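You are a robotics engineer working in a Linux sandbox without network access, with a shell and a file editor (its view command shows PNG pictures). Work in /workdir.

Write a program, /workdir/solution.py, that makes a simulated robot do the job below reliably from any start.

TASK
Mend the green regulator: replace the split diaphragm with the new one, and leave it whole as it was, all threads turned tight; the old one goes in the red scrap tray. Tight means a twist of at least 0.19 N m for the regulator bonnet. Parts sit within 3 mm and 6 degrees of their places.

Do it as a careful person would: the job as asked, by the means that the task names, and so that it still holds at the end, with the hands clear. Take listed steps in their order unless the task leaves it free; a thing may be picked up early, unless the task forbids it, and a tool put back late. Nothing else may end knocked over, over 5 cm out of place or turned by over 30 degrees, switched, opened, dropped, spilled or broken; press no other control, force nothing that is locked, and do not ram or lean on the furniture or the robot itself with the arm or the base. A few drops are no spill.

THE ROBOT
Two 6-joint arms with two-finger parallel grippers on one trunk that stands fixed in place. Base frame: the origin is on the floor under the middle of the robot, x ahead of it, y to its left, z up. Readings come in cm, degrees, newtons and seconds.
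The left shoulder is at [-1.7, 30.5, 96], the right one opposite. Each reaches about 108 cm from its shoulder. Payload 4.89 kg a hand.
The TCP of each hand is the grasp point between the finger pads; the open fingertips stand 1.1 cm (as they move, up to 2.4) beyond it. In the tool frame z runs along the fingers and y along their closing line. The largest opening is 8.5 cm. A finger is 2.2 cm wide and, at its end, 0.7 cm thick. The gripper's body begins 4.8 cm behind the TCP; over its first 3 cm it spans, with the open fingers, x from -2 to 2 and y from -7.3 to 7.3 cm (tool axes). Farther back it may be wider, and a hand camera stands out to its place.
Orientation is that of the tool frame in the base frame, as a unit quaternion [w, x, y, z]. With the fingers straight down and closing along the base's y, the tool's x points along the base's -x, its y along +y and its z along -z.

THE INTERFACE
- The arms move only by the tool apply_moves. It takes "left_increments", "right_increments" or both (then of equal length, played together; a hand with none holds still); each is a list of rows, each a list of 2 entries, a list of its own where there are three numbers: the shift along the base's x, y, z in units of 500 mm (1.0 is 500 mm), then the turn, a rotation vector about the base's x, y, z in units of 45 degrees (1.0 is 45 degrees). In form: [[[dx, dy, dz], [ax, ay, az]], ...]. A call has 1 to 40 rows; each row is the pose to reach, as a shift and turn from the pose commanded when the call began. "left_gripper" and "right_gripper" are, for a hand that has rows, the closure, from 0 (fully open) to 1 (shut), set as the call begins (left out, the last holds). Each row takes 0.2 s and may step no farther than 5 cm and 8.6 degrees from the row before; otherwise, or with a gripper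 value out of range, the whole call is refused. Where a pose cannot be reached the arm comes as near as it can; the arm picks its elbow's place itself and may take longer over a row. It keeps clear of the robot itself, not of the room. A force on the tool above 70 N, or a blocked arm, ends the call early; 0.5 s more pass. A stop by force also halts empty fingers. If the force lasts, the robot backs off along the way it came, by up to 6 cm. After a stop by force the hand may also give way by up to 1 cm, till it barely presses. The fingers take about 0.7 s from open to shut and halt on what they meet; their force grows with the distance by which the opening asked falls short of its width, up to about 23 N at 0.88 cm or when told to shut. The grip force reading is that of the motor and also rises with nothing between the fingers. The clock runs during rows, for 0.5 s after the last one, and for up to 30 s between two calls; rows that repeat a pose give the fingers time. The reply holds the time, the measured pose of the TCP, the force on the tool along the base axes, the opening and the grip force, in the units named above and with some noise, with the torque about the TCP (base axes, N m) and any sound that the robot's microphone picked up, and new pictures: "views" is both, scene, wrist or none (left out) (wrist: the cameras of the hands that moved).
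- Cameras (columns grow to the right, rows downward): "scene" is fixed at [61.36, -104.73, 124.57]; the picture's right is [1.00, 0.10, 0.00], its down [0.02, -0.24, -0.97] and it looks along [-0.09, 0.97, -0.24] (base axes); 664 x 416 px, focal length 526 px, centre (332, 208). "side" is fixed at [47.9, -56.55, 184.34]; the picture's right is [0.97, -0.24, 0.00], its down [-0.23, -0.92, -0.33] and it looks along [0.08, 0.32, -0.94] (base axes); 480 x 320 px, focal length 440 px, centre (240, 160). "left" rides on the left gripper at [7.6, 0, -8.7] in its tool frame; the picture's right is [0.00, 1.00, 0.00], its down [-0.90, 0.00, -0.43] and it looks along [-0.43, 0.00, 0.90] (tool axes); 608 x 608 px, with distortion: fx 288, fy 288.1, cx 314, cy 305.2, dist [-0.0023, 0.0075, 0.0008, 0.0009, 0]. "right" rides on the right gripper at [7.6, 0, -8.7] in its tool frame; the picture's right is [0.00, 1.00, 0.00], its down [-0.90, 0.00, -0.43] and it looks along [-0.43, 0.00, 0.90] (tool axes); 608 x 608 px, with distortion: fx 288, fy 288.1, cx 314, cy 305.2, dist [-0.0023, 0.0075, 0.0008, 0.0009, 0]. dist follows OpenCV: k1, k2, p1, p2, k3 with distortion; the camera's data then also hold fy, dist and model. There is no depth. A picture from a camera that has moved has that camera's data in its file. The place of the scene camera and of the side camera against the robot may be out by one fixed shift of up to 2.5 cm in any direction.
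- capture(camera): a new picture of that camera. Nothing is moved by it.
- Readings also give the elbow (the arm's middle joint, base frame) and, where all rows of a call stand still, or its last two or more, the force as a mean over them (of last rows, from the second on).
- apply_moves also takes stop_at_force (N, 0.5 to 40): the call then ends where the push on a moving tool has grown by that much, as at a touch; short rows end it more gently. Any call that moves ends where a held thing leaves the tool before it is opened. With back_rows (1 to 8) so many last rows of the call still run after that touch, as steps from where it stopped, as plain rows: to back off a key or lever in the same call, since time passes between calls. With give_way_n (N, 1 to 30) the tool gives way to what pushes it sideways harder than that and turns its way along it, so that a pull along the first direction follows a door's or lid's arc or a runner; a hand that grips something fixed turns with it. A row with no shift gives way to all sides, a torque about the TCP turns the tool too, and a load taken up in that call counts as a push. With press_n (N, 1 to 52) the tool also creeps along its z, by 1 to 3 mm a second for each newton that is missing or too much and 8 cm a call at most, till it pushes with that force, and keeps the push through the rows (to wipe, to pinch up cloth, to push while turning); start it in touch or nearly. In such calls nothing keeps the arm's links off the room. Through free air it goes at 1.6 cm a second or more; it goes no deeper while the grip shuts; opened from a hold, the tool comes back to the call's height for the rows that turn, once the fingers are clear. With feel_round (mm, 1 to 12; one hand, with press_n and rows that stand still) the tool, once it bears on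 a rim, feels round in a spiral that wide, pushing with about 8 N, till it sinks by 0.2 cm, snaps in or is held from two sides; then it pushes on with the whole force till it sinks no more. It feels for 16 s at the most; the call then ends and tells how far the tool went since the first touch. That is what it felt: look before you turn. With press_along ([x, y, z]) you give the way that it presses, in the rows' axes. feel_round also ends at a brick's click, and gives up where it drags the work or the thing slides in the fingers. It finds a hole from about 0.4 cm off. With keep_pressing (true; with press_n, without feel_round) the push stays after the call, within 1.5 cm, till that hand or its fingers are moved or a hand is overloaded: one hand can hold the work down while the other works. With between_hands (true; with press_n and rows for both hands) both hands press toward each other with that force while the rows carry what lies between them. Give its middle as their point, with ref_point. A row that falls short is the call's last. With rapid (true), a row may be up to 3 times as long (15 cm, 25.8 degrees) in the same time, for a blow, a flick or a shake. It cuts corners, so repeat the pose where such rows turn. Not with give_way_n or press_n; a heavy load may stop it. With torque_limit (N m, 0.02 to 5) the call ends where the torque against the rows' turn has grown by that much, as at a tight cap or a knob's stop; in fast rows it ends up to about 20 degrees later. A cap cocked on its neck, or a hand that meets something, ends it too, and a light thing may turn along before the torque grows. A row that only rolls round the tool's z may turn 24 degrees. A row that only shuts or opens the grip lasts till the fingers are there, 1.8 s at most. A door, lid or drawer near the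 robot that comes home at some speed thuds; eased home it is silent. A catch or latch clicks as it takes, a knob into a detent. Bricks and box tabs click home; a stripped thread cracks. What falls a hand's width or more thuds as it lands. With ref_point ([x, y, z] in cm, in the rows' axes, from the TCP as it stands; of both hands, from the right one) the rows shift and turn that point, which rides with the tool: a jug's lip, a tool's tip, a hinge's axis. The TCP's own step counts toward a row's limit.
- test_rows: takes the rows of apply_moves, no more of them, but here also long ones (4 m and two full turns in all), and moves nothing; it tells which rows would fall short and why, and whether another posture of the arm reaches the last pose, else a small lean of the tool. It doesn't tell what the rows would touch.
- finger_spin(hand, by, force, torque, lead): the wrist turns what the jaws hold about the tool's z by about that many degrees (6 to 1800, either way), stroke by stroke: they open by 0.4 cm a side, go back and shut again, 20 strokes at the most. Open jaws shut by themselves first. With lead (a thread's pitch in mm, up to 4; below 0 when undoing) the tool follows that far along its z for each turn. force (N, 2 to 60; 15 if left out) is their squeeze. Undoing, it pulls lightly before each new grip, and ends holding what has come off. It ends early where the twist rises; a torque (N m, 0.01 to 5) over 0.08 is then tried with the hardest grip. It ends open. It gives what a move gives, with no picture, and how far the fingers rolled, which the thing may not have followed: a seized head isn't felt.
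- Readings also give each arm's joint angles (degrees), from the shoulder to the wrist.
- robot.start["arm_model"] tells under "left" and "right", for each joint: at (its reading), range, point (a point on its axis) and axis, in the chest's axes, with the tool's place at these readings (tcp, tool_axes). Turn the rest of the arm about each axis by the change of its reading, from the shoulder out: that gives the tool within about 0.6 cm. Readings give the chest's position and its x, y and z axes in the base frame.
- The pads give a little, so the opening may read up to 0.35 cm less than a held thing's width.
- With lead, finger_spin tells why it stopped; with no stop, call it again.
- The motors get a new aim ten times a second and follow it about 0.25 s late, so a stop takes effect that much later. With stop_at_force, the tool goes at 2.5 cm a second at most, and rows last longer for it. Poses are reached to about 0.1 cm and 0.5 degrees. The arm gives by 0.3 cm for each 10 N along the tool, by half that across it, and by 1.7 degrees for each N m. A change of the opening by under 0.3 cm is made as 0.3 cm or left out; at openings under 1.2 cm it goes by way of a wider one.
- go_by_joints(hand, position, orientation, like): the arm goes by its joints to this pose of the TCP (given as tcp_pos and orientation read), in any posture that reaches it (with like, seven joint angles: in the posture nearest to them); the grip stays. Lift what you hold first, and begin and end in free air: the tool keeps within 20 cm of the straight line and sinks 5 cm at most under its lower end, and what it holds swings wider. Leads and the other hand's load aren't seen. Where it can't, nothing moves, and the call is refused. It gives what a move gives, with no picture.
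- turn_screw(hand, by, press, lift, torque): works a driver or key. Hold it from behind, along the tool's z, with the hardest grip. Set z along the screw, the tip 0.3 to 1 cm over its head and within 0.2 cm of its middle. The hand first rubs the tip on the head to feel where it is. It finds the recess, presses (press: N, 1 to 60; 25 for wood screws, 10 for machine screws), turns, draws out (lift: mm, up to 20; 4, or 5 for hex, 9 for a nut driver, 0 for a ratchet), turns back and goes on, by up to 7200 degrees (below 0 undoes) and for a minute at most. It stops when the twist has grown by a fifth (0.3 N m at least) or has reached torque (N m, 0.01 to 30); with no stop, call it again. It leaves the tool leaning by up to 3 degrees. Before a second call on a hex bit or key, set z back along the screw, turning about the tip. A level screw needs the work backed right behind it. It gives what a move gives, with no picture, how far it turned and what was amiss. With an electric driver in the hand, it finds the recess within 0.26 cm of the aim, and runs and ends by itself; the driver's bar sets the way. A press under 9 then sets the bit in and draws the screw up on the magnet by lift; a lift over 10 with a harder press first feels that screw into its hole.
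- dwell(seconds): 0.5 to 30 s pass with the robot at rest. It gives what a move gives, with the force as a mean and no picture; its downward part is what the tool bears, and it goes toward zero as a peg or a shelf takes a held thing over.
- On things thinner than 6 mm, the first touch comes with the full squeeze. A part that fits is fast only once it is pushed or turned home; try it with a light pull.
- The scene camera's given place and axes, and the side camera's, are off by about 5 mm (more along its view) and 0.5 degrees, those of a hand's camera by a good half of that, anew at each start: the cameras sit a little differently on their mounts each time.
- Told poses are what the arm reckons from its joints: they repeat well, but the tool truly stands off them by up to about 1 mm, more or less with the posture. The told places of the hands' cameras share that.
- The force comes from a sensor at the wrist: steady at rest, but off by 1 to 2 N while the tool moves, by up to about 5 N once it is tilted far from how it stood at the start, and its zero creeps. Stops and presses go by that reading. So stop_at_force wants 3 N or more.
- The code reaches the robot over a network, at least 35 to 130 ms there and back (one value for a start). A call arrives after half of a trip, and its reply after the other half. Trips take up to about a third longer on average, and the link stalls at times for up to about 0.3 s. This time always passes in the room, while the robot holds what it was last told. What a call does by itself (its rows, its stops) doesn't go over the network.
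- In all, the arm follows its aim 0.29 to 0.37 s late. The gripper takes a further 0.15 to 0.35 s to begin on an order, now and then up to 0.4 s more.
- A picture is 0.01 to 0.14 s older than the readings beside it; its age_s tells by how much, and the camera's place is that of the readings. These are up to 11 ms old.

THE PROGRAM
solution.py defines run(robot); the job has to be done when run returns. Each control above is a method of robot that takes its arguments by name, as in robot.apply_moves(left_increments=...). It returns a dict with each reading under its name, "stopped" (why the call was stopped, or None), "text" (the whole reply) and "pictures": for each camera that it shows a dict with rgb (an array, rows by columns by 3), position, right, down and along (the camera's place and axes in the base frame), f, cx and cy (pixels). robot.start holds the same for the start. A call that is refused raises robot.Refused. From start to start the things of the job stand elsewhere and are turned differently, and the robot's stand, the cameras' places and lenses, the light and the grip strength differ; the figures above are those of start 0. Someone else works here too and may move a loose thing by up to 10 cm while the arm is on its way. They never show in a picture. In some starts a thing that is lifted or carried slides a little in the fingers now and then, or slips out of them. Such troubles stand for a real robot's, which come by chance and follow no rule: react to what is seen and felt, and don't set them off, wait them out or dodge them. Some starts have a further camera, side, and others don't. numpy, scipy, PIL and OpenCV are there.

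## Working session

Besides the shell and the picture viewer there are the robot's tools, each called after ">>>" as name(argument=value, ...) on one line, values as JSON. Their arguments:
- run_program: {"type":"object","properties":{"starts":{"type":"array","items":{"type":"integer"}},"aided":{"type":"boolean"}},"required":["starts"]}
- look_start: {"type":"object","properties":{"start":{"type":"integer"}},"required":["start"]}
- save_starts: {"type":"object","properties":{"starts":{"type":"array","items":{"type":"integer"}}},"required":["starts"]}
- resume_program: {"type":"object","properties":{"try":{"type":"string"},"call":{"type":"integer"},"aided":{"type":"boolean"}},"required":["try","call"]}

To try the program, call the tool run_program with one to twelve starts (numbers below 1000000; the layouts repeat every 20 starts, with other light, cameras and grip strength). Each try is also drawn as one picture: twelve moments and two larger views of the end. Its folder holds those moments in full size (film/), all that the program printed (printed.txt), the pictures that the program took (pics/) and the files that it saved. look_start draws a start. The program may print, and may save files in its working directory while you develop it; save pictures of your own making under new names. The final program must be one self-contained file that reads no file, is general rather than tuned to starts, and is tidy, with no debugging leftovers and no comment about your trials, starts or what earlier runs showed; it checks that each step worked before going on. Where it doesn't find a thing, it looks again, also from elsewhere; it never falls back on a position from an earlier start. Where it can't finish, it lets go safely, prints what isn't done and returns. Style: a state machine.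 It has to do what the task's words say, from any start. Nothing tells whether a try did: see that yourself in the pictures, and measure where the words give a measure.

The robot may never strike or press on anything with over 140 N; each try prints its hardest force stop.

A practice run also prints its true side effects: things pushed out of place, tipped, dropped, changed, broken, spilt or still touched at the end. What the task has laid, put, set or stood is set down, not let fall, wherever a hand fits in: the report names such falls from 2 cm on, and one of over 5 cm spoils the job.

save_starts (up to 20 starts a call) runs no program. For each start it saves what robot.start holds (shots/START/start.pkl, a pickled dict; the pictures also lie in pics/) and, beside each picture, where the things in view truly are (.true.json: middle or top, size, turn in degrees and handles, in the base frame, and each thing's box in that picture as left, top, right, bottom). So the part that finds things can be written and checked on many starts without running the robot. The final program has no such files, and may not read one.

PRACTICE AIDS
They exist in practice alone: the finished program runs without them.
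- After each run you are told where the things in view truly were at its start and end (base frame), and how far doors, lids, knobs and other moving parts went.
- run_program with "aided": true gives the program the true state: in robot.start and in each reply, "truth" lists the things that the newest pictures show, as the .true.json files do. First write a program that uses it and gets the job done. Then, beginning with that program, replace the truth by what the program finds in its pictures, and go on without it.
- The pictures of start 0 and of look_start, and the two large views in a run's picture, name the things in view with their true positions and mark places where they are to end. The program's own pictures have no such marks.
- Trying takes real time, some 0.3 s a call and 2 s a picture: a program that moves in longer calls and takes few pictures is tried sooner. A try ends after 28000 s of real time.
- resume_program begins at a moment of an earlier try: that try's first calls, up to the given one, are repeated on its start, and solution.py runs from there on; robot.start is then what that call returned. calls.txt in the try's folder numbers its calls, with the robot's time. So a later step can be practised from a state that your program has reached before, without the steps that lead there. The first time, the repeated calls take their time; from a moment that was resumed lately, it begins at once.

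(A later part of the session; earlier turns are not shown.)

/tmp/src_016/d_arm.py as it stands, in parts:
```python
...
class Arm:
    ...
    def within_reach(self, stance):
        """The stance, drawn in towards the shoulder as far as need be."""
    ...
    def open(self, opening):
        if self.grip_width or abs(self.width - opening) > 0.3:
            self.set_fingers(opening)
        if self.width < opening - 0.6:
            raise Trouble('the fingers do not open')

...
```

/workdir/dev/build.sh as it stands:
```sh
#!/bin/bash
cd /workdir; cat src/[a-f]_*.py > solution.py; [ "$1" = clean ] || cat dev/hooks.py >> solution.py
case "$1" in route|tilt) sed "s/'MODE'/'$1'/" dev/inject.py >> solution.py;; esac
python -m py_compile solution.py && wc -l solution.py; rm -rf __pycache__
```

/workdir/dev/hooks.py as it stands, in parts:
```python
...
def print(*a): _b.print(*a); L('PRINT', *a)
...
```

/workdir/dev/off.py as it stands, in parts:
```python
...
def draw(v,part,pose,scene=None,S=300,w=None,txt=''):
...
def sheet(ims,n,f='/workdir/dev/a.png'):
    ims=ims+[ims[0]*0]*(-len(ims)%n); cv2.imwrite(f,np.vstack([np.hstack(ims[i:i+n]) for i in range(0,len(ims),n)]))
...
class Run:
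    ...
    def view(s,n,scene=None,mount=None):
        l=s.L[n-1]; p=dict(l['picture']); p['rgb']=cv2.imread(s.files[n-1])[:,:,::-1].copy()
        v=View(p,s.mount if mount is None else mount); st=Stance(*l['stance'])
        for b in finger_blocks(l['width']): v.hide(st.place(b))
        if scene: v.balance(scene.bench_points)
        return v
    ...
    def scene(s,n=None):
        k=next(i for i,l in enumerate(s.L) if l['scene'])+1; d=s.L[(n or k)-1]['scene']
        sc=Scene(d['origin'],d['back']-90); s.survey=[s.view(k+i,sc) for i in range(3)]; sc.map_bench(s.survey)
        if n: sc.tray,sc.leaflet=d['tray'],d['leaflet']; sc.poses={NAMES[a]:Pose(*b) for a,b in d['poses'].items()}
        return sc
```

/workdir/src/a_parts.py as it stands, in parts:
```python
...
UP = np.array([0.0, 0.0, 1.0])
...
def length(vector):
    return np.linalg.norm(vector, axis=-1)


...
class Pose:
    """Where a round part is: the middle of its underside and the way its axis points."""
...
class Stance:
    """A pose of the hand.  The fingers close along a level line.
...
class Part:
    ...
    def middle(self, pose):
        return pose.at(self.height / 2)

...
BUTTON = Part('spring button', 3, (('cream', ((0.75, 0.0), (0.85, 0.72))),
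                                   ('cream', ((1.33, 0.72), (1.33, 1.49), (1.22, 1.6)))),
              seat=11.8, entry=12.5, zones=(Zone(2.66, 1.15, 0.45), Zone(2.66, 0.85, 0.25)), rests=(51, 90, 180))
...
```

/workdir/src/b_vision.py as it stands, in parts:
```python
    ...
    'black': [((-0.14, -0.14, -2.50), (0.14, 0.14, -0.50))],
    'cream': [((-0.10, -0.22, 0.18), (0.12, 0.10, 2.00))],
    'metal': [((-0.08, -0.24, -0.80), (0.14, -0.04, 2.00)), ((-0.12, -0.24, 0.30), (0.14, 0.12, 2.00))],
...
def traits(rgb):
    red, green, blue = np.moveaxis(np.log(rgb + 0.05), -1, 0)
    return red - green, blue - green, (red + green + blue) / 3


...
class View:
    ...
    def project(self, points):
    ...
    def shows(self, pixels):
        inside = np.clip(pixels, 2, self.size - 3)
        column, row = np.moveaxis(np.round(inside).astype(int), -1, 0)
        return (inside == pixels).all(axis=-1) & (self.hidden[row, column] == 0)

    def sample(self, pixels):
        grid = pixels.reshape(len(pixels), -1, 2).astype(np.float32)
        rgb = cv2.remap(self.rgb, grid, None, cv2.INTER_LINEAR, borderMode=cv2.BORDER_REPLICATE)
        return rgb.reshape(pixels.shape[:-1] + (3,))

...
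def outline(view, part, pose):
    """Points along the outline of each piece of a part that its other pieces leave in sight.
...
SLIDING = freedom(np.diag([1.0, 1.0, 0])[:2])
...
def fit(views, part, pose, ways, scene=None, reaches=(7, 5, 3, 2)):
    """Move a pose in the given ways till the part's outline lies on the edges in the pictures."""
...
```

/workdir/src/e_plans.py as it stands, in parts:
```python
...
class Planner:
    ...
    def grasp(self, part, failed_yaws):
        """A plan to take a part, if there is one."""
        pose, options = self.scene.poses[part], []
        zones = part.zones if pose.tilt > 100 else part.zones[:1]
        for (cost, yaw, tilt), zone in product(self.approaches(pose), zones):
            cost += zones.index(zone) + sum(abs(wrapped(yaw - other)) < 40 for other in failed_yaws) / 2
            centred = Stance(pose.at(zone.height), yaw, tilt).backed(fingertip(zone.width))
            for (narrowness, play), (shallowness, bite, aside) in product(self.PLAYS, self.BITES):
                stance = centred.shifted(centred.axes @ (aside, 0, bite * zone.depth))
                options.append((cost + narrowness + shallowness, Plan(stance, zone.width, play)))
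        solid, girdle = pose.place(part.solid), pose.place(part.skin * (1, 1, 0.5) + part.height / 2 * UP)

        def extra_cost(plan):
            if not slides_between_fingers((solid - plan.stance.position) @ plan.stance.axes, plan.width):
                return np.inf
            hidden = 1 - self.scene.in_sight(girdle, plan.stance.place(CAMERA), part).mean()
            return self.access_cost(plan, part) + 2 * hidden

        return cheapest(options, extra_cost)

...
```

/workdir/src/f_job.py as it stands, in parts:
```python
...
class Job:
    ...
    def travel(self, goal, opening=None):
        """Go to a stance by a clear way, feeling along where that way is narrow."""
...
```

```bash
cd /workdir; cat src/f_job.py
```

```text
# ------------------------------------------------------------------ the job

class State(Enum):
    """Each state is carried out by the method of Job that has its name."""
    LOCATE = auto()
    GAUGE = auto()
    SURVEY = auto()
    CHOOSE = auto()
    FIND = auto()
    UNSCREW = auto()
    GRIP = auto()
    LIFT = auto()
    PARK = auto()
    SCRAP = auto()
    SEAT = auto()
    TIGHTEN = auto()
    INSPECT = auto()
    GIVE_UP = auto()
    RETIRE = auto()
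    DONE = auto()


class Job:
    PATIENCE = 20           # how often a state may come round for one part
    HOVER = 1.5             # how far a held part is raised beyond what it has to clear
    WORKSPACE = lattice(np.arange(25, 110, 1.5), np.arange(-75, 76, 1.5), np.arange(60, 116, 2.0)).reshape(-1, 3)
    BLIND_GUESSES = [np.array([x, y, 0.0]) for x, y in ((60, -20), (60, 25), (55, -55), (55, 60), (80, 0))]
    SEAT_OFFSETS = [np.zeros(3)] * 2 + [0.12 * heading(angle) for angle in (0, 180, 90, 270)]

    def __init__(self, robot):
        self.robot = robot
        self.arms = [Arm(robot, hand) for hand in ('left', 'right')]
        self.arm = self.scene = self.planner = None
        self.mount_error = np.zeros(6)
        self.overviews = []         # the views in which the regulator was first found
        self.rough_bonnet = None    # its pose in them
        self.part = None            # the part that is being worked on
        self.errand = None          # the state that follows its lift
        self.hold = None            # its pose in the tool's frame while it is gripped
        self.lost = set()           # parts that are not where they were last seen
        self.failed_yaws = defaultdict(list)        # for each part, of the grasps that came to nothing
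        self.misses = 0             # times that the held part has not gone into its seat
        self.tight = False
        self.visits = Counter()

    def run(self):
        state = State.LOCATE
        while state is not State.DONE:
            self.visits[state, self.part] += 1
            try:
                if self.visits[state, self.part] > self.PATIENCE * (1 + (state is State.CHOOSE)):
                    raise Trouble(f'no headway at the step "{state.name.lower()}"')
                state = getattr(self, state.name.lower())()
            except Dropped:
                print(f'The {self.part.name} slipped out of the fingers.')
                self.hold, self.arm.grip_width = None, 0.0
                self.lost.add(self.part)
                state = State.CHOOSE
            except (Trouble, self.robot.Refused) as trouble:
                print(f'Cannot go on: {trouble}.')
                state = {State.GIVE_UP: State.RETIRE, State.RETIRE: State.DONE}.get(state, State.GIVE_UP)

    # ---- finding things

    def locate(self):
        """Find the bonnet roughly, by looking down on where the pictures so far suggest it."""
        hands = {arm.hand: arm for arm in self.arms}
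        views = [hands[name].view(picture) if name in hands else View(picture)
                 for name, picture in self.robot.start['pictures'].items()]
        tried = []
        for _ in range(8):
            hints = blobs(views, self.WORKSPACE, BONNET.colour, BONNET.radius, 3)
            guess = next((point for point in hints + self.BLIND_GUESSES
                          if all(length((point - other) * LEVEL) > 8 for other in tried)), None)
            if guess is None:
                break
            tried.append(guess)
            self.choose_arm(guess)
            middle = self.arm.within_reach(Stance(guess, 0).at_height(OVERVIEW_HEIGHT))
            sideways = 8 * heading(self.arm.facing(middle.position) + 90)
            self.overviews = []
            for shift in (sideways, -sideways):
                self.arm.move(self.arm.within_reach(middle.shifted(shift)))
                self.overviews.append(self.look())
            views += self.overviews
            sighting = sight_bonnet(self.overviews, blobs(views, self.WORKSPACE, BONNET.colour, BONNET.radius, 3))
            if sighting.sure and self.nearest_arm(sighting.pose.foot) is self.arm:
                self.rough_bonnet = sighting.pose
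                return State.GAUGE
            if sighting.sure:
                tried.pop()
        raise Trouble('the regulator is not to be seen')

    def gauge(self):
        """Look at the bonnet from all round and touch its top: this fixes its place and the camera's."""
        arm, top = self.arm, self.rough_bonnet.at(BONNET.height)
        facing, close = arm.facing(top), []
        arm.move(arm.within_reach(Stance(top, facing - 135).at_height(OVERVIEW_HEIGHT)))
        for turn, height in ((-135, 7), (-45, 4), (135, 4), (45, 4)):
            if not arm.move(Stance(top + height * UP, facing + turn)):
                raise Trouble('the regulator is out of reach')
            close.append(self.look())
        views = self.overviews + close
        foot = fit(close, BONNET, self.rough_bonnet, SHIFTING, reaches=(24, 16, 10, 7)).pose.foot
        _, foot = calibrate(views, foot)
        above = Stance(foot + (BONNET.height + fingertip(0) + 1.8) * UP, facing + 45)
        arm.move(above)
        arm.set_fingers(0)
        touched = not arm.creep(above.shifted(-3.6 * UP), step=0.15, force=3)
        foot = foot * LEVEL + (arm.measured.position[2] - fingertip(0) - BONNET.height) * UP
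        arm.move(above.shifted(3 * UP))
        arm.open(FULL_OPENING)
        self.mount_error, foot = calibrate(views, foot)
        if not touched or not fit(close, BONNET, Pose(foot), SLIDING).sure:
            self.mount_error = np.zeros(6)
            arm.move(arm.within_reach(arm.stance.at_height(OVERVIEW_HEIGHT)))
            return State.LOCATE
        origin = foot - BONNET.seat * UP
        self.scene = Scene(origin, nozzle_bearing(close, origin))
        self.planner = Planner(arm, self.scene)
        return State.SURVEY

    def survey(self):
        """Map the bench, the leaflet, the tray and the new diaphragm from high up."""
        arm, scene, views = self.arm, self.scene, []
        for along in (0, 15, -18, -32, 30):
            stance = arm.within_reach(Stance(scene.place((along, -2, 30)), scene.back))
            arm.follow(path(arm.stance, arm.within_reach(arm.stance.at_height(stance.position[2])), stance))
            views.append(self.look())
            views[-1].hide(scene.origin + REGULATOR_HULL)
            if len(views) >= 3 and scene.map_bench(views) and scene.find_tray(views):
                break
        else:
            raise Trouble('the scrap tray is not to be seen')
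        scene.map_leaflet(views)
        guesses = [scene.standing_pose(NEW, point) for point in scene.hunches(views, NEW)]
        sighting = best_fit(views, NEW, guesses, SLIDING, scene)
        if sighting.sure:
            scene.poses[NEW] = sighting.pose
        else:
            self.lost.add(NEW)
        return State.CHOOSE

    def find(self):
        """Look over the bench for a part, first where it last was, and work out how it lies."""
        part, scene = self.part, self.scene
        last = [scene.poses.pop(part).foot] * 2 if part in scene.poses else []
        spots = last + [scene.place((along, -3, 0)) for along in (0, -16, 16, -30, 30)]
        for turn, spot in product((0, 70, -70), spots):
            height = scene.origin[2] + 22
            self.travel(self.arm.within_reach(Stance(spot, scene.back + turn).at_height(height)), FULL_OPENING)
            views = [self.look()]
            sighting = scene.make_out(views, part, scene.hunches(views, part))
            if sighting.score > 0.45:
                sighting = self.examine(part, sighting.pose)
                if sighting.sure:
                    scene.poses[part] = scene.handier_end(part, sighting.pose)
                    self.lost.discard(part)
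                    return State.CHOOSE
        raise Trouble(f'the {part.name} is not to be seen')

    def examine(self, part, rough):
        """Look at a part closely from three sides."""
        scene, views, middle = self.scene, [], part.middle(rough)
        for turn in (-60, 0, 60):
            stance = self.planner.lookout(middle, scene.back + turn, part.top(rough) + 6)
            self.travel(stance, FULL_OPENING)
            views.append(self.look())
        nearby = middle + lattice(*[np.arange(-3, 3.1, 0.3)] * 3).reshape(-1, 3)
        points = blobs(views, nearby[scene.headroom(nearby) > 0], part.colour, part.radius, 1)
        return scene.make_out(views, part, points + [rough.at(part.core)])

    # ---- deciding

    def choose(self):
        """Pick the next step from where the parts now are."""
        scene = self.scene
        if self.lost:
            self.part = max(self.lost, key=lambda part: (part.layer, part.name))
            return State.FIND
        built = list(takewhile(scene.seated, MENDED))
        in_the_way = [part for part in scene.poses if scene.on_regulator(part) and part not in built]
        if in_the_way:
            self.part = max(in_the_way, key=lambda part: (not scene.seated(part), part.layer))
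            self.errand = State.SCRAP if self.part is OLD else State.PARK
            return State.UNSCREW if self.part is BONNET and scene.seated(BONNET) else State.GRIP
        if not scene.in_tray(OLD):
            self.part, self.errand = OLD, State.SCRAP
            return State.GRIP
        if len(built) < len(MENDED):
            self.part, self.errand = MENDED[len(built)], State.SEAT
            return State.GRIP
        self.part = BONNET
        return State.INSPECT if self.tight else State.TIGHTEN

    # ---- taking a part

    def grip(self):
        """Come down on the part, looking at it on the way, and close the fingers."""
        arm, part, scene = self.arm, self.part, self.scene
        plan = self.planner.grasp(part, self.failed_yaws[part])
        if plan is None:
            raise Trouble(f'the hand cannot get at the {part.name}')
        planned, stance = scene.poses[part], plan.stance
        self.travel(arm.within_reach(stance.backed(10)), plan.opening)
        for next_distance in (3.5, 0, None):
            view = self.look()
            sighting = fit([view], part, scene.poses[part], SLIDING, scene)
            if sighting.sure and length(sighting.pose.foot - planned.foot) < 0.6:
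                scene.poses[part] = sighting.pose
                stance = plan.stance.shifted(sighting.pose.foot - planned.foot)
            elif not sighting.hidden:
                return self.lose(plan)
            if next_distance:
                self.check_others(view)
                if self.lost:
                    return State.CHOOSE
                arm.move(stance.backed(next_distance), 2.0)
            elif next_distance == 0 and not arm.creep(stance):
                return self.lose(plan)
        if length((stance.position - arm.measured.position) * LEVEL) > 0.15:
            arm.settle(stance)
        return State.LIFT if self.take_hold(plan) else State.CHOOSE

    def lift(self):
        """Raise the part straight up till it is free of what it stood on."""
        arm, part = self.arm, self.part
        rise = self.HOVER + (part.entry - part.seat) * self.scene.on_regulator(part)
        if not arm.creep(arm.stance.shifted(rise * UP), force=8):
            print(f'The {part.name} is caught.')
            self.let_go()
            self.lost.add(part)
            return State.CHOOSE
        self.misses = 0
        return self.errand

    # ---- putting it down

    def park(self):
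        """Stand the part on a free place of the bench."""
        places = self.planner.parking_places(self.part, 4 if self.held_straight() else 12)
        return self.put(self.planner.release(self.part, self.hold, places))

    def scrap(self):
        """Lay the part in the tray, once the tray is seen to be there."""
        arm, scene = self.arm, self.scene
        for turn in (0, 60, -60):
            self.travel(arm.within_reach(Stance(scene.tray[0] + 17 * UP, scene.back + turn)))
            view = self.look()
            view.hide(arm.measured.carry(self.hold).place(self.part.skin))
            if scene.find_tray([view]):
                return self.put(self.planner.release(self.part, self.hold, self.planner.tray_places(self.part)))
        raise Trouble('the scrap tray is not to be seen')

    def seat(self):
        """Lower the part into its place on the regulator; it has to go down to its depth."""
        arm, part, scene = self.arm, self.part, self.scene
        clear = (part.entry - part.seat) * UP
        if self.held_straight():
            self.travel(self.seating_stance().shifted(clear + self.HOVER * UP))
            self.check_hold()
        if self.misses >= len(self.SEAT_OFFSETS) or not self.held_straight():
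            return State.PARK
        stance = self.seating_stance().shifted(self.SEAT_OFFSETS[self.misses])
        if arm.creep(stance.shifted(clear + 0.5 * UP)):
            arm.settle(stance.shifted(clear + 0.5 * UP))
            if abs(self.lower(stance, 0.25)) < 0.3:
                if part is BONNET:
                    self.tight = False
                    return State.TIGHTEN
                return self.leave(1.4, scene.seat(part))
        self.misses += 1
        arm.move(arm.stance.at_height(stance.position[2] + clear[2] + self.HOVER), 0.5)
        return State.SEAT

    def held_straight(self):
        return self.hold.tilt > 174

    def seating_stance(self):
        """The stance that has the held part in its socket."""
        stance = Stance(np.zeros(3), self.scene.back)
        return stance.shifted(self.scene.socket(self.part) - stance.carry(self.hold).foot)

    def put(self, plan):
        if plan is None:
            raise Trouble(f'there is no room to put the {self.part.name} down')
        self.travel(plan.stance.shifted(2.5 * UP))
        if abs(self.lower(plan.stance, 0.4)) > 1.5:
            self.arm.move(plan.stance.shifted(6 * UP), 1.0)
            self.check_others(self.look())
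            return State.SCRAP if self.errand is State.SCRAP else State.PARK
        pose = plan.stance.carry(self.hold)
        return self.leave(plan.play, Pose(pose.foot * LEVEL + self.part.bottom(pose) * UP))

    def lower(self, stance, step):
        """Let the held part down till it bears; give how far above the stance that was."""
        arm = self.arm
        if arm.creep(stance.shifted(0.5 * UP), step, force=3) and arm.creep(stance.shifted(-1.0 * UP), 0.12, force=3):
            return -np.inf
        return arm.measured.position[2] - stance.position[2]

    def leave(self, play, expected):
        """Let go of the part and see that it stands as expected."""
        part, scene = self.part, self.scene
        self.let_go(play)
        self.travel(self.planner.lookout(expected.foot, self.arm.stance.yaw, part.top(expected) + 6))
        view = self.look()
        sighting = fit([view], part, expected, SLIDING, scene)
        scene.poses[part] = sighting.pose if sighting.sure else expected
        if not sighting.sure or length(sighting.pose.foot - expected.foot) > 0.2 + 0.3 * (not scene.on_regulator(part)):
            self.lost.add(part)
        self.check_others(view)
        return State.CHOOSE

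    # ---- the bonnet's thread

    def unscrew(self):
        """One stroke of undoing the bonnet, and a light pull to feel whether it is free."""
        arm = self.arm
        self.tight = False
        if not self.grip_bonnet(-arm.ROLL):
            return State.CHOOSE
        arm.screw(40, rate=3)
        arm.screw(2 * arm.ROLL - 40)
        turned, height = arm.stance, arm.measured.position[2]
        arm.follow([turned.shifted(0.3 * UP)] * 3)
        if arm.measured.position[2] > height + 0.2:
            return State.LIFT
        arm.move(turned)
        self.open_on_bonnet()
        return State.UNSCREW

    def tighten(self):
        """One stroke of doing up the bonnet: briskly while it runs free, in small steps once it is snug."""
        arm = self.arm
        if self.hold is None and not self.grip_bonnet(arm.ROLL):
            return State.CHOOSE
        zero, end, firm_steps = arm.twist, arm.facing(self.scene.origin) - arm.ROLL, 0
        while not self.tight and arm.stance.yaw > end + 1:
            arm.screw(-2.5)
            twist = arm.twist - zero
            firm_steps += twist >= FIRM_TWIST
            self.tight = twist >= FULL_TWIST or firm_steps >= 8
            if twist < SNUG_TWIST:
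                arm.screw(end - arm.stance.yaw, press_n=4, torque_limit=SNUG_TWIST)
        self.open_on_bonnet()
        if not self.tight:
            return State.TIGHTEN
        arm.move(arm.stance.backed(6), 1.5)
        return State.CHOOSE

    def grip_bonnet(self, roll):
        """Take the bonnet by its knob with the hand rolled this far; tell whether that worked."""
        arm, scene = self.arm, self.scene
        height = scene.poses[BONNET].foot[2] + KNOB.height - KNOB.depth + fingertip(KNOB.width)
        stance = Stance(scene.origin, arm.facing(scene.origin) + roll).at_height(height)
        plan = Plan(stance, KNOB.width, 1.8)
        if length(arm.stance.position - stance.position) > 1:
            self.travel(stance.backed(4), plan.opening)
            if not arm.creep(stance):
                self.lose(plan)
                return False
        arm.settle(stance)
        return self.take_hold(plan)

    def open_on_bonnet(self):
        height = self.arm.measured.carry(self.hold).foot[2]
        lowest = self.scene.seat(BONNET).foot[2]
        self.scene.poses[BONNET] = Pose(self.scene.origin * LEVEL + np.clip(height, lowest, lowest + THREAD_LENGTH) * UP)
        self.hold = None
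        self.arm.open(KNOB.width + 1.8)

    # ---- the end

    def inspect(self):
        """See that the bonnet sits as low and as level as it did, and that the old diaphragm is in the tray."""
        scene, views = self.scene, []
        for turn in (-50, 50):
            self.travel(Stance(scene.seat(BONNET).at(BONNET.height + 5), scene.back + turn), FULL_OPENING)
            views.append(self.look())
        sighting = fit(views, BONNET, scene.seat(BONNET), TUMBLING)
        if not sighting.sure or sighting.pose.tilt > 4 or length(sighting.pose.foot - scene.seat(BONNET).foot) > 0.2:
            print('The bonnet has not gone right down.')
            self.errand = State.PARK
            return State.UNSCREW
        self.travel(self.planner.lookout(scene.poses[OLD].foot, scene.back, scene.origin[2] + 15))
        if not fit([self.look()], OLD, scene.poses[OLD], SLIDING, scene).sure:
            self.lost.add(OLD)
            return State.CHOOSE
        print('Done: the regulator is whole on its new diaphragm, its bonnet tight, the old diaphragm in the tray.')
        return State.RETIRE

    def give_up(self):
        """Put down what is held, and say what is left undone."""
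        scene = self.scene
        undone = [] if scene and scene.in_tray(OLD) else ['laying the old diaphragm in the tray']
        built = list(takewhile(scene.seated, MENDED)) if scene else []
        undone += [f'fitting the {part.name}' for part in MENDED[len(built):]]
        undone += [] if self.tight else ['tightening the bonnet']
        print('Not done: ' + ', '.join(undone or ['the last check']) + '.')
        if self.hold and self.errand and self.arm.measured.carry(self.hold).foot[2] > scene.seat(BONNET).foot[2] + 1:
            self.park()
        elif self.hold:
            self.arm.creep(self.arm.stance.shifted(-12 * UP), 0.3, force=3)
        return State.RETIRE

    def retire(self):
        """Open the hand and take it clear of the bench."""
        if self.hold:
            self.let_go()
        if self.arm:
            self.arm.withdraw()
        return State.DONE

    # ---- steps that the states share

    def nearest_arm(self, point):
        return min(self.arms, key=lambda arm: length((point - arm.base) * LEVEL))

    def choose_arm(self, point):
        if self.arm is not self.nearest_arm(point):
            self.arm = self.nearest_arm(point)
            self.arms[self.arm is self.arms[0]].withdraw()

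    def look(self):
        hand = self.arm.hand
        view = self.arm.view(self.robot.capture(camera=hand)['pictures'][hand], self.mount_error)
        if self.scene:
            view.balance(self.scene.bench_points)
        return view

    def travel(self, goal, opening=None):
        """Go to a stance by a clear way, feeling along where that way is narrow."""
        arm = self.arm
        shape = hand_points(max(arm.width, opening or 0))
        if self.hold:
            shape = np.concatenate([shape, self.hold.place(self.part.skin)])
        (up, *corners), gap = self.planner.route(goal, shape, self.part if self.hold else None)
        options, step = {'stop_at_force': 6} if gap < 0.5 else {}, 2.5 if self.hold else 3.5
        arrived = arm.move(up, step, **options)
        if opening:
            arm.open(opening)
        if not (arrived and arm.follow(path(up, *corners, step=step), **options)):
            raise Trouble('the way of the hand is blocked')

    def check_others(self, view):
        """Note the loose parts that this view should show and doesn't."""
        scene = self.scene
        for part, pose in scene.poses.items():
            if part is not self.part and not scene.on_regulator(part) and length(pose.foot - view.position) < 35:
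                sighting = fit([view], part, pose, SLIDING, scene)
                if sighting.in_sight > 0.8 and sighting.score < 0.35:
                    self.lost.add(part)

    def take_hold(self, plan):
        """Shut the fingers on the part, which centres it between them; tell whether they have it."""
        if self.arm.shut_on(plan.width):
            hold = self.arm.measured.hold_of(self.scene.poses[self.part])
            self.hold = Pose(hold.foot * (1, 0, 1), hold.axis * (1, 0, 1))
        else:
            self.arm.open(plan.opening)
            self.lose(plan)
        return self.hold is not None

    def check_hold(self):
        """Look whether the part has slid in the fingers, and allow for it."""
        stance = self.arm.measured
        pose = slid_pose(self.look(), self.part, stance, self.hold)
        if pose:
            print(f'The {self.part.name} has slid in the fingers.')
            self.hold = stance.hold_of(pose)

    def let_go(self, play=1.2):
        arm = self.arm
        self.scene.poses[self.part], self.hold = arm.measured.carry(self.hold), None
        arm.open(min(arm.grip_width + play, FULL_OPENING))
        arm.move(arm.stance.backed(4), 1.0)

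    def lose(self, plan):
        """Back away from a part that is not as it was taken to be."""
        arm = self.arm
        depth = (arm.stance.position - plan.stance.position) @ plan.stance.axes[:, 2]
        arm.move(arm.stance.backed(max(depth + 4, 0)), 1.5)
        self.failed_yaws[self.part].append(plan.stance.yaw)
        self.lost.add(self.part)
        return State.CHOOSE


def run(robot):
    Job(robot).run()
```

```bash
cd /workdir; cat dev/hooks.py dev/inject.py dev/off.py dev/inj.py dev/t16.py dev/t17.py; ls runs | tail -20
```

```text
# ================= development hooks
import time as _time, pickle as _pickle, traceback as _tb, builtins as _b
_log = open('log.txt', 'w'); _T = {}; _J = [None]; _n = [0, 0]; _looks = []
np.set_printoptions(precision=2, suppress=True, linewidth=200)
_BY = {'regulator bonnet': BONNET, 'spring button': BUTTON, 'range spring': SPRING, 'pressure plate': PLATE, 'split diaphragm': OLD, 'new diaphragm': NEW}
def L(*a): _b.print(*a, file=_log, flush=True)
def print(*a): _b.print(*a); L('PRINT', *a)
def _note(r):
    for t in r.get('truth') or []:
        if 'top' in t or 'centre' not in t: continue
        o = _T.get(t['name']); _T[t['name']] = t
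        if o is None or np.abs(np.subtract(o['centre'], t['centre'])).max() > 0.15 or abs(o['tilt'] - t['tilt']) > 1:
            L('      truth', t['name'], t['centre'], 'tilt', t['tilt'], t['foot_top_z'])
class _Robot:
    def __init__(s, r): s._r = r; s.start = r.start; s.Refused = r.Refused; _note(r.start)
    def capture(s, **k):
        r = s._r.capture(**k); _n[0] += 1; _n[1] += 1; _note(r); j = _J[0]; a = j.arm; m = a.measured; sc = j.scene
        L('   pic', _n[1], 'call', _n[0], m.position, round(m.yaw), round(m.tilt))
        _looks.append(dict(n=_n[1], picture={k2: v for k2, v in r['pictures'][a.hand].items() if k2 != 'rgb'}, hand=a.hand, stance=(m.position, m.yaw, m.tilt), width=a.width, mount=j.mount_error, part=j.part and j.part.name,
            hold=j.hold and (j.hold.foot, j.hold.axis), truth=dict(_T),
            scene=sc and dict(origin=sc.origin, back=sc.back, tray=sc.tray, leaflet=sc.leaflet, poses={p.name: (q.foot, q.axis) for p, q in sc.poses.items()})))
        return r
    def apply_moves(s, **k):
        r = s._r.apply_moves(**k); _n[0] += 1; h = 'left' if 'left_increments' in k else 'right'
        L('     mv', _n[0], 't', r['t'], 'n', len(k[h + '_increments']), {a[:7]: round(v, 2) for a, v in k.items() if 'incr' not in a} or '', r[h + '_tcp_pos'], 'F', r[h + '_force'], 'Tz', r[h + '_ft_torque'][2], 'w', r[h + '_width'], 'j7', r[h + '_joint angles'][6],
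          ('STOP ' + r['stopped'].split('):')[-1][:45]) if r['stopped'] else '', *[x[:150] for x in r['text'].split('\n') if 'thud' in x or 'sound' in x or 'short' in x or 'heard' in x])
        return r
def _state(name):
    f = getattr(Job, name)
    def g(self):
        t = _time.process_time(); L('==', name, self.part and self.part.name, 'call', _n[0])
        try: return f(self)
        finally:
            if _time.process_time() - t > 4: L('   cpu', round(_time.process_time() - t, 1))
            if name == 'gauge' and self.scene: L('   origin', self.scene.origin, 'back', self.scene.back, 'mount', self.mount_error)
            if name == 'survey': L('   tray', self.scene.tray and (self.scene.tray[0], round(bearing(self.scene.tray[1][:, 0]))), 'leaflet', self.scene.leaflet and (self.scene.leaflet[0], round(bearing(self.scene.leaflet[1][:, 0])), round(self.scene.leaflet[2])))
            if name == 'find' and self.part in self.scene.poses: p = self.scene.poses[self.part]; L('   found', p.foot, p.axis, round(p.tilt))
    setattr(Job, name, g)
for _s in State:
    if _s is not State.DONE: _state(_s.name.lower())
_depth = [0]
def _seen(name):
    f = globals()[name]
    def g(*a, **k):
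        _depth[0] += 1
        try: r = f(*a, **k)
        finally: _depth[0] -= 1
        if not _depth[0] and r.pose is not None:
            part = a[1] if isinstance(a[1], Part) else BONNET; t = next((t for n, t in _T.items() if _BY.get(n) is part), None)
            err = r.pose.foot - (*t['centre'][:2], t['foot_top_z'][0]) if t and t['tilt'] < 3 else ''
            if part is _J[0].part or _J[0].part is None or (r.score < 0.55 and r.in_sight > 0.8):
                L('    ', name, part.name, r.pose.foot, 'tilt', round(r.pose.tilt), 'score %.2f vis %.2f' % (r.score, r.in_sight), 'err', err)
        return r
    globals()[name] = g
for _s in ('fit', 'best_fit', 'sight_bonnet'): _seen(_s)
def _plan(name):
    f = getattr(Planner, name)
    def g(self, *a, **k):
        r = f(self, *a, **k)
        if name == 'route':
            if r[1] < 1.2 or _J[0].hold: L('     route gap %.2f' % r[1], len(r[0]), 'z', *[round(c.position[2] - 90) for c in r[0]])
        else: L('    ', name, r and (r.stance.position, round(r.stance.yaw), round(r.stance.tilt), round(r.opening, 1)))
        return r
    setattr(Planner, name, g)
for _s in ('grasp', 'release', 'route'): _plan(_s)
def run(robot):
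    job = _J[0] = Job(_Robot(robot))
    try: job.run()
    except Exception: L(_tb.format_exc()); raise
    finally:
        _pickle.dump(_looks, open('looks.pkl', 'wb'))
        _b.print('pics', _n[1], 'calls', _n[0], 'cpu', round(_time.process_time()), 'extra', {(s.name, p and p.name[:9]): c for (s, p), c in job.visits.items() if s.name in ('FIND', 'LOCATE') and c > (s.name == 'LOCATE') or s.name == 'SEAT' and c > 1})

# ================= practice only: let parts fall, to exercise the recovery
_MODE = 'MODE'; _done = set(); _rng = [None]
_travel = Job.travel
def _dropping_travel(self, goal, opening=None):
    arm = self.arm
    if _rng[0] is None: _rng[0] = np.random.default_rng(int(self.robot.start['pictures']['scene']['rgb'].sum()))
    rng = _rng[0]; key = (self.part and self.part.name, self.errand)
    if self.hold and key not in _done:
        _done.add(key)
        if _MODE == 'route':
            shape = np.concatenate([hand_points(arm.width), self.hold.place(self.part.skin)])
            corners, gap = self.planner.route(goal, shape, self.part)
            way = path(arm.stance, *corners, step=1.5)
            arm.follow(way[:rng.integers(1, len(way) + 1)])
        elif _MODE == 'tilt' and (self.errand is not State.PARK):
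            spot = self.planner.parking_places(BONNET, 8)[0][1]
            st = Stance(spot + rng.uniform(7, 12) * UP, self.scene.back + rng.uniform(-20, 20), rng.choice([-75, -60, -50, 50]))
            _travel(self, st.at_height(st.position[2] + 10)); _travel(self, st)
        else:
            return _travel(self, goal, opening)
        L('INJECT', self.part.name, arm.measured.carry(self.hold).foot - self.scene.origin, round(arm.stance.tilt))
        self.scene.poses[self.part] = self.scene.poses[self.part]
        w = arm.grip_width; arm.set_fingers(min(w + 1.5, 8.5))
        if _MODE == 'tilt': arm.move(arm.stance.shifted(10 * UP)); arm.move(replace(arm.stance, tilt=0))
        arm.set_fingers(0)
        raise Dropped
    return _travel(self, goal, opening)
Job.travel = _dropping_travel
import sys,glob,pickle,time,os; sys.path.insert(0,'/workdir/dev')
exec(''.join(open('/workdir/src/'+f).read() for f in sorted(os.listdir('/workdir/src'))))
from colstat import FIX
np.set_printoptions(precision=2,suppress=True,linewidth=200)
BY={'regulator bonnet':BONNET,'spring button':BUTTON,'range spring':SPRING,'pressure plate':PLATE,'split diaphragm':OLD,'new diaphragm':NEW}
OPEN={'regulator bonnet':5.8,'spring button':4.2,'range spring':4.0,'pressure plate':3.2,'split diaphragm':2.6,'new diaphragm':2.6}
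CT=np.array([[0,1,0],[-.9025,0,-.4307],[-.4307,0,.9025]]).T
def load(f,fix=np.zeros(6),opening=8.5):
    p,_,T,h=pickle.load(open(f,'rb')); v=View(p,np.array(fix))
    A=np.column_stack([p[n] for n in ('right','down','along')])@CT.T
    pos=p['position']-A@([7.65,0,-8.77] if h=='left' else [7.67,0.03,-8.63])
    st=Stance(pos,bearing(A[:,1])-90,np.degrees(np.arctan2(A[:,2]@heading(bearing(A[:,1])-90),-A[2,2])))
    for b in finger_blocks(opening): v.hide(st.place(b))
    return v,st,T
def tpose(t): return Pose(np.array(t['centre'][:2]+[t['foot_top_z'][0]]))
def draw(v,part,pose,scene=None,S=300,w=None,txt=''):
    c=v.project(part.middle(pose)); w=w or 3.2*part.radius*v.picture['f']/v.depth(part.middle(pose))+20
    M=np.float32([[S/w,0,S/2-c[0]*S/w],[0,S/w,S/2-c[1]*S/w]])
    im=v.picture['rgb'][:,:,::-1].copy(); im[v.hidden>0,0]=120
    im=cv2.warpAffine(im,M,(S,S),flags=cv2.INTER_CUBIC)
    e=find_edges(v,part,pose,3,scene); px=v.project(e.points)
    for p,n,o,m in zip(px,e.normals,e.offsets,e.merits):
        a=np.int32((M[:,:2]@p+M[:,2])*16); b=np.int32((M[:,:2]@(p+o*n)+M[:,2])*16)
        cv2.circle(im,tuple(a),20,(0,int(255*m),255-int(255*m)),-1,cv2.LINE_AA,4)
        if m>0.2: cv2.line(im,tuple(a),tuple(b),(255,0,255),1,cv2.LINE_AA,4)
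    cv2.putText(im,txt,(3,14),0,0.45,(0,255,255),1); return im
def sheet(ims,n,f='/workdir/dev/a.png'):
    ims=ims+[ims[0]*0]*(-len(ims)%n); cv2.imwrite(f,np.vstack([np.hstack(ims[i:i+n]) for i in range(0,len(ims),n)]))
def setup(run):
    fs=sorted(glob.glob(f'/workdir/runs/{run}/*survey.pkl'))[:3]+sorted(glob.glob(f'/workdir/runs/{run}/*cal.pkl'))
    D=[load(f) for f in fs]; V=[d[0] for d in D]; T=D[0][2]; true=tpose(T['regulator bonnet']).foot
    fix,foot=calibrate(V,true+[.3,-.4,0])
    dz=true[2]-foot[2]; A=np.column_stack([V[0].picture[n] for n in ('right','down','along')])
    fix[:3]+=A.T@UP*dz; foot[2]+=dz
    for v in V: v.remount(fix)
    sc=Scene(foot-BONNET.seat*UP,-45)
    for v in V: v.balance(sc.bench_points)
    return sc,fix,V,T,true,dz

NAMES={p.name:p for p in BY.values()}
class Run:
    def __init__(s,name):
        s.dir='/workdir/runs/'+name; s.L=pickle.load(open(s.dir+'/looks.pkl','rb'))
        s.files=[f for f in sorted(glob.glob(s.dir+'/pics/*.png')) if not os.path.basename(f).startswith('000_')]
        s.files.sort(key=lambda f:int(os.path.basename(f).split('_')[0]))
        s.mount=s.L[-1]['mount']
    def view(s,n,scene=None,mount=None):
        l=s.L[n-1]; p=dict(l['picture']); p['rgb']=cv2.imread(s.files[n-1])[:,:,::-1].copy()
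        v=View(p,s.mount if mount is None else mount); st=Stance(*l['stance'])
        for b in finger_blocks(l['width']): v.hide(st.place(b))
        if scene: v.balance(scene.bench_points)
        return v
    def stance(s,n): return Stance(*s.L[n-1]['stance'])
    def scene(s,n=None):
        k=next(i for i,l in enumerate(s.L) if l['scene'])+1; d=s.L[(n or k)-1]['scene']
        sc=Scene(d['origin'],d['back']-90); s.survey=[s.view(k+i,sc) for i in range(3)]; sc.map_bench(s.survey)
        if n: sc.tray,sc.leaflet=d['tray'],d['leaflet']; sc.poses={NAMES[a]:Pose(*b) for a,b in d['poses'].items()}
        return sc
import re,sys,glob,numpy as np
R=np.array([[.7071,-.7071,0],[.7071,.7071,0],[0,0,1]])
for f in sorted(glob.glob(f'/workdir/runs/{sys.argv[1]}*/log.txt')):
    L=open(f).read().split('\n'); print('####',f.split('/')[-2])
    o=np.array([float(x) for x in re.search(r'origin \[(.*?)\]','\n'.join(L))[1].split()])
    for i,l in enumerate(L):
        if l.startswith('INJECT'):
            name=l[7:l.index('[')-1]; p=np.array([float(x) for x in re.search(r'\[(.*?)\]',l)[1].split()])
            j=next((k for k in range(i+1,len(L)) if L[k].startswith('INJECT')),len(L))
            t=next((m for m in L[i:i+25] if 'truth' in m and name in m),None); fo=[m.split()[-1] for m in L[i:j] if 'found' in m]
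            q=(R@(np.array(eval(re.search(r'(\[.*?\])',t)[1]))-o)).round() if t else None
            print('  ',name[:9],(R@p).round(),'->',q,t and re.search(r'tilt \d+',t)[0],'| found',*fo)
# all hypotheses for every examine in the given runs
from off import *
import re,off
_bf=off.best_fit; got=[]
def _w(*a,**k): s=_bf(*a,**k); got.append(s); return s
off.best_fit=_w
def truth_of(l,part): return next((t for n,t in l['truth'].items() if BY.get(n) is part),None)
for name in sorted(os.path.basename(d) for p in sys.argv[1:] for d in glob.glob('/workdir/runs/'+p)):
    log=open(f'/workdir/runs/{name}/log.txt').read().split('== '); r=None
    for b in log:
        if not b.startswith('find') or 'found' not in b: continue
        r=r or Run(name); ns=[int(x) for x in re.findall(r'pic (\d+) call',b)][-3:]
        l=r.L[ns[-1]-1]; part=NAMES[l['part']]; sc=r.scene(ns[-1]); V=[r.view(n,sc) for n in ns]
        f=re.search(r'found \[(.*?)\] \[(.*?)\]',b); rough=Pose(np.array(f[1].split(),float),np.array(f[2].split(),float))
        nearby=part.middle(rough)+lattice(*[np.arange(-3,3.1,0.3)]*3).reshape(-1,3)
        pts=blobs(V,nearby[sc.headroom(nearby)>0],part.colour,part.radius,1)+[rough.at(part.core)]
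        got.clear()
        s=sc.make_out(V,part,pts); t=truth_of(l,part)
        print(name[4:],ns[-1],part.name[:9].ljust(9),'true',t and (t['tilt'],t['centre'][2]),'|',' | '.join(f'{"*" if g is s else ""}{g.pose.tilt:.0f} z{part.middle(g.pose)[2]:.1f} s{g.score:.2f} e{g.evidence:.0f}' if g.pose else '-' for g in got),flush=True)
        if name=='015_start25': break
from off import *
r=Run('017_start47'); sc=r.scene(101)
m,ax,hw=sc.leaflet; print((m-sc.origin)@sc.axes, bearing(ax[:,0]), hw)
ims=[]
for n in (98,99,100,101):
    v=r.view(n,sc); im=v.picture['rgb'][:,:,::-1].copy()
    for p in v.project(sc.leaflet_face()[v.depth(sc.leaflet_face())>1]): cv2.circle(im,tuple(np.int32(p)),1,(0,0,255),-1)
    ims.append(im)
sheet(ims,2)
016_start35
016_start36
016_start37
016_start38
016_start39
016_start43
016_start45
016_start63
017_start40
017_start41
017_start42
017_start44
017_start46
017_start47
018_start40
018_start41
018_start42
018_start44
018_start46
018_start47
```

```bash
cd /workdir; grep -n -A22 "^== grip spring button" runs/018_start46/log.txt | sed -n 1,5p; grep -n "pic 9[6-9] \|pic 10[0-3] " runs/018_start46/log.txt; awk '/pic 96 call/,/pic 103 call/' runs/018_start46/log.txt | cut -c1-170
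```

```text
137:== grip spring button call 96
138-     grasp (array([ 63.54, -21.32, 104.91]), 45, 0, 4.3)
139-     mv 97 t 226.8 n 4  [46.05, -6.18, 114.93] F [-0.7, -1.0, -0.4] Tz -0.01 w 8.53 j7 -77.4 
140-     mv 98 t 228.7 n 3 {'right_g': 0.5} [46.03, -6.18, 114.97] F [-0.6, -0.7, -0.2] Tz -0.02 w 4.25 j7 -77.4 
141-     mv 99 t 232.1 n 13  [63.51, -21.26, 114.93] F [-0.5, -0.9, 0.2] Tz -0.01 w 4.25 j7 -37.9 
714:   pic 96 call 431 [ 50.9  -15.8   97.71] -15 0
717:   pic 97 call 434 [ 50.88 -15.82  97.66] 45 0
720:   pic 98 call 437 [ 50.89 -15.83  97.65] 105 -1
730:   pic 99 call 441 [ 50.93 -23.07 100.48] 90 40
733:   pic 100 call 443 [ 50.9  -18.88  95.48] 90 40
736:   pic 101 call 445 [ 50.89 -16.67  92.83] 90 40
745:   pic 102 call 450 [ 50.91 -15.71 112.06] 45 0
750:   pic 103 call 453 [ 50.83 -15.73  97.7 ] -15 0
   pic 96 call 431 [ 50.9  -15.8   97.71] -15 0
     mv 432 t 753.1 n 1  [50.88, -15.81, 97.71] F [-0.5, 0.4, 0.2] Tz -0.01 w 8.53 j7 30.2 
     mv 433 t 756.1 n 11  [50.88, -15.82, 97.66] F [-0.4, 0.0, 0.3] Tz -0.01 w 8.53 j7 -29.7 
   pic 97 call 434 [ 50.88 -15.82  97.66] 45 0
     mv 435 t 757.2 n 1  [50.86, -15.82, 98.16] F [-0.4, 0.0, 0.7] Tz -0.01 w 8.53 j7 -29.7 
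     mv 436 t 760.1 n 11  [50.89, -15.83, 97.65] F [-0.4, 0.1, 0.6] Tz 0.0 w 8.53 j7 -89.7 
   pic 98 call 437 [ 50.89 -15.83  97.65] 105 -1
     best_fit spring button [ 50.77 -15.87  90.06] tilt 0 score 0.43 vis 1.00 err 
     best_fit spring button [ 50.94 -15.68  91.66] tilt 180 score 0.83 vis 1.00 err 
   found [ 50.94 -15.68  91.66] [ 0. -0. -1.] 180
== choose spring button call 437
== grip spring button call 437
     grasp (array([ 50.94, -16.61,  92.78]), 90, 40, 4.3)
     mv 438 t 764.3 n 1  [50.89, -15.8, 100.42] F [-0.3, -0.2, 0.7] Tz -0.02 w 8.53 j7 -89.7 
     mv 439 t 766.5 n 3 {'right_g': 0.5} [50.91, -15.81, 100.42] F [-0.4, 0.2, 0.6] Tz -0.02 w 4.25 j7 -89.7 
     mv 440 t 769.0 n 9  [50.93, -23.07, 100.48] F [-0.4, -0.1, 0.8] Tz -0.12 w 4.25 j7 -106.5 
   pic 99 call 441 [ 50.93 -23.07 100.48] 90 40
     fit spring button [ 50.93 -15.69  91.66] tilt 180 score 0.57 vis 1.00 err 
     mv 442 t 770.7 n 4  [50.9, -18.88, 95.48] F [-0.2, -0.3, 1.0] Tz -0.1 w 4.25 j7 -99.6 
   pic 100 call 443 [ 50.9  -18.88  95.48] 90 40
     fit spring button [ 50.93 -15.72  91.66] tilt 180 score 0.52 vis 1.00 err 
     mv 444 t 773.0 n 7 {'stop_at': 4} [50.89, -16.67, 92.83] F [-0.1, -0.1, 0.5] Tz -0.09 w 4.25 j7 -95.8 
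   pic 101 call 445 [ 50.89 -16.67  92.83] 90 40
     fit spring button [ 50.98 -15.73  91.66] tilt 180 score 0.26 vis 1.00 err 
     mv 446 t 774.5 n 3  [50.89, -19.18, 95.85] F [-0.6, -0.2, 0.1] Tz -0.14 w 4.25 j7 -100.0 
== choose spring button call 446
== find spring button call 446
     route gap 1.03 12 z 22 22 22 22 22 22 22 22 22 22 22 22
     mv 447 t 776.2 n 5  [50.86, -19.15, 112.04] F [-0.3, -0.1, 0.1] Tz -0.11 w 4.25 j7 -99.9 
     mv 448 t 778.4 n 3 {'right_g': 0.0} [50.88, -19.16, 112.03] F [-0.6, -0.3, 0.0] Tz -0.14 w 8.53 j7 -100.0 
     mv 449 t 781.4 n 11  [50.91, -15.71, 112.06] F [-0.4, -0.6, 0.2] Tz -0.02 w 8.53 j7 -29.5 
   pic 102 call 450 [ 50.91 -15.71 112.06] 45 0
     best_fit spring button [ 50.86 -15.75  90.06] tilt 0 score 0.89 vis 1.00 err 
     best_fit spring button [ 50.97 -15.64  91.66] tilt 180 score 0.91 vis 1.00 err 
     mv 451 t 783.6 n 1  [50.91, -15.7, 112.07] F [-0.1, -0.4, 0.4] Tz -0.01 w 8.53 j7 -29.5 
     mv 452 t 787.4 n 15  [50.83, -15.73, 97.7] F [-0.7, 0.3, 1.0] Tz -0.01 w 8.53 j7 30.1 
   pic 103 call 453 [ 50.83 -15.73  97.7 ] -15 0
```

```bash
cd /workdir; cat > dev/t18.py <<'E'
from off import *
r=Run('018_start46'); ims=[]
for n in (99,100,101):
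    sc=r.scene(n); v=r.view(n,sc); p=sc.poses[BUTTON]
    s=fit([v],BUTTON,p,SLIDING,sc); print(p.foot,p.axis,s.score,s.in_sight)
    ims.append(draw(v,BUTTON,s.pose,sc,S=400,txt=f'{s.score:.2f}'))
sheet(ims,3)
E
cd dev; python t18.py
```

```text
[ 50.94 -15.68  91.66] [ 0. -0. -1.] 0.5407957682191432 1.0
[ 50.93 -15.69  91.66] [ 0. -0. -1.] 0.4926954021105976 1.0
[ 50.93 -15.72  91.66] [ 0. -0. -1.] 0.24986520056304587 1.0
```

View /workdir/dev/a.png

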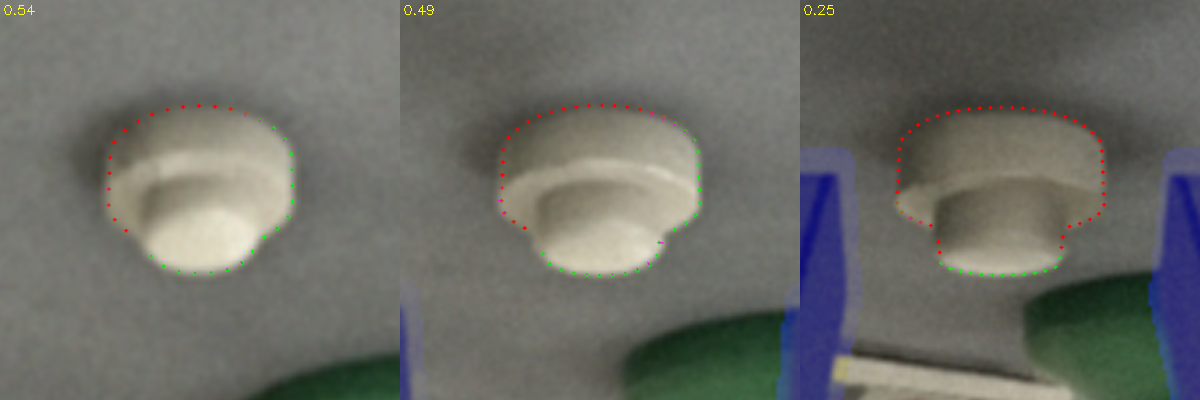

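```bash
cd /workdir; cat > dev/t18.py <<'E'
from off import *
import re
# colours just inside the outline of the button, in all looks where it is known
rows=[]
for name in ['018_start46','018_start42','017_start47','016_start32','016_start36','016_start43','018_start41']:
    r=Run(name); sc0=r.scene()
    for n,l in enumerate(r.L,1):
        if l['part']!='spring button' or not l['scene'] or 'spring button' not in l['scene']['poses'] or l['hold']: continue
        t=l['truth'].get('spring button'); p=Pose(*l['scene']['poses']['spring button'])
        if not t or length(BUTTON.middle(p)-t['centre'])>0.25 or len(rows)>60000: continue
        if name=='018_start46' and n>110: break
        v=r.view(n,sc0); pts,nr,_,_=outline(v,BUTTON,p); px=v.project(pts)-4*nr; ok=v.shows(px)
        if ok.sum()<10: continue
        tr=np.array(traits(v.sample(px[ok]))).T; dark=tr[:,2]<0.2
        if dark.sum()>5: print(name,n,round(l['stance'][2]),round(p.tilt),'dark %.2f'%dark.mean(),np.percentile(tr[dark],(10,50,90),axis=0).T.round(2).tolist())
E
cd dev; python t18.py | cut -c1-150 | head -50
```

```text
018_start46 99 40 180 dark 0.47 [[0.03, 0.04, 0.05], [-0.13, -0.11, -0.08], [-0.2, 0.01, 0.11]]
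018_start46 100 40 180 dark 0.49 [[0.02, 0.04, 0.05], [-0.13, -0.11, -0.07], [-0.32, -0.04, 0.13]]
018_start46 101 40 180 dark 0.78 [[0.03, 0.04, 0.05], [-0.14, -0.1, -0.07], [-0.45, -0.04, 0.08]]
018_start46 106 40 180 dark 0.44 [[0.03, 0.04, 0.05], [-0.13, -0.11, -0.08], [-0.22, 0.0, 0.12]]
018_start46 107 39 180 dark 0.49 [[0.03, 0.04, 0.05], [-0.13, -0.11, -0.07], [-0.32, -0.06, 0.13]]
018_start46 108 40 180 dark 0.75 [[0.02, 0.04, 0.05], [-0.12, -0.1, -0.08], [-0.41, -0.04, 0.09]]
```

```bash
cd /workdir; python - <<'E'
import re
def sub(f,a,b):
    s=open(f).read(); assert s.count(a)==1,(f,a,s.count(a)); open(f,'w').write(s.replace(a,b))
sub('src/b_vision.py',"    'cream': [((-0.10, -0.22, 0.18), (0.12, 0.10, 2.00))],","    'cream': [((-0.10, -0.22, 0.18), (0.12, 0.10, 2.00)), ((-0.03, -0.20, -0.60), (0.11, -0.06, 2.00))],")
sub('src/e_plans.py',"for other in failed_yaws) / 2\n","for other in failed_yaws)\n")
sub('src/f_job.py',"""        for turn in (0, 60, -60):
            self.travel(arm.within_reach(Stance(scene.tray[0] + 17 * UP, scene.back + turn)))""","""        for turn, height in ((0, 8.5), (0, 17), (60, 17), (-60, 17)):
            self.travel(arm.within_reach(Stance(scene.tray[0] + height * UP, scene.back + turn)))""")
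E
cat > dev/t18.py <<'E'
from off import *
r=Run('018_start46'); ims=[]
for n in (99,100,101):
    sc=r.scene(n); v=r.view(n,sc); p=sc.poses[BUTTON]
    s=fit([v],BUTTON,p,SLIDING,sc); print(s.pose.foot,s.score,s.in_sight)
E
cd dev; python t18.py; (time python t16.py '018_start4[126]' '016*') 2>&1 | grep -i "button\|real\|spring b" | cut -c1-170 | awk 'NR<=14 || /real/'
```

```text
[ 50.95 -15.66  91.66] 0.8478042828227689 1.0
[ 50.94 -15.66  91.66] 0.7883124478649859 1.0
[ 50.97 -15.59  91.66] 0.7762172884204191 1.0
start32 48 spring bu true (0, 90.8) | *0 z90.8 s0.92 e238 | 51 z91.1 s0.69 e120 | -
start35 48 spring bu true (0, 90.8) | *0 z90.7 s0.96 e241 | 51 z91.0 s0.71 e129 | -
start41 20 spring bu true (0, 90.8) | *0 z90.8 s0.96 e239 | 51 z91.1 s0.75 e146 | -
start42 20 spring bu true (90, 91.3) | 0 z90.7 s0.38 e-7 | *90 z91.3 s0.91 e193 | -
start42 98 spring bu true (90, 91.3) | 0 z90.7 s0.64 e84 | *90 z91.3 s0.94 e170 | 88 z91.2 s0.95 e172
start46 20 spring bu true (0, 90.8) | *0 z90.9 s0.91 e219 | 51 z91.1 s0.71 e131 | -
start46 98 spring bu true (180, 90.8) | 0 z90.9 s0.44 e18 | *180 z90.9 s0.89 e202 | -
start46 105 spring bu true (180, 90.8) | 0 z90.9 s0.44 e19 | *180 z90.9 s0.89 e203 | -
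start46 112 spring bu true (180, 90.8) | 0 z90.9 s0.44 e19 | *180 z90.9 s0.88 e198 | -
start46 117 spring bu true (180, 90.8) | 0 z90.9 s0.45 e23 | *180 z90.9 s0.88 e199 | -
start46 122 spring bu true (180, 90.8) | 0 z90.9 s0.43 e14 | *180 z90.9 s0.88 e202 | -
start46 127 spring bu true (180, 90.8) | 0 z90.9 s0.45 e20 | *180 z90.9 s0.88 e200 | -
start46 132 spring bu true (180, 90.8) | 0 z90.9 s0.44 e16 | *180 z90.9 s0.87 e196 | -
start46 137 spring bu true (180, 90.8) | 0 z90.9 s0.47 e30 | *180 z90.9 s0.89 e202 | -
real	1m44.621s
```

```bash
cd /workdir; dev/build.sh
```

```text
1756 solution.py
```

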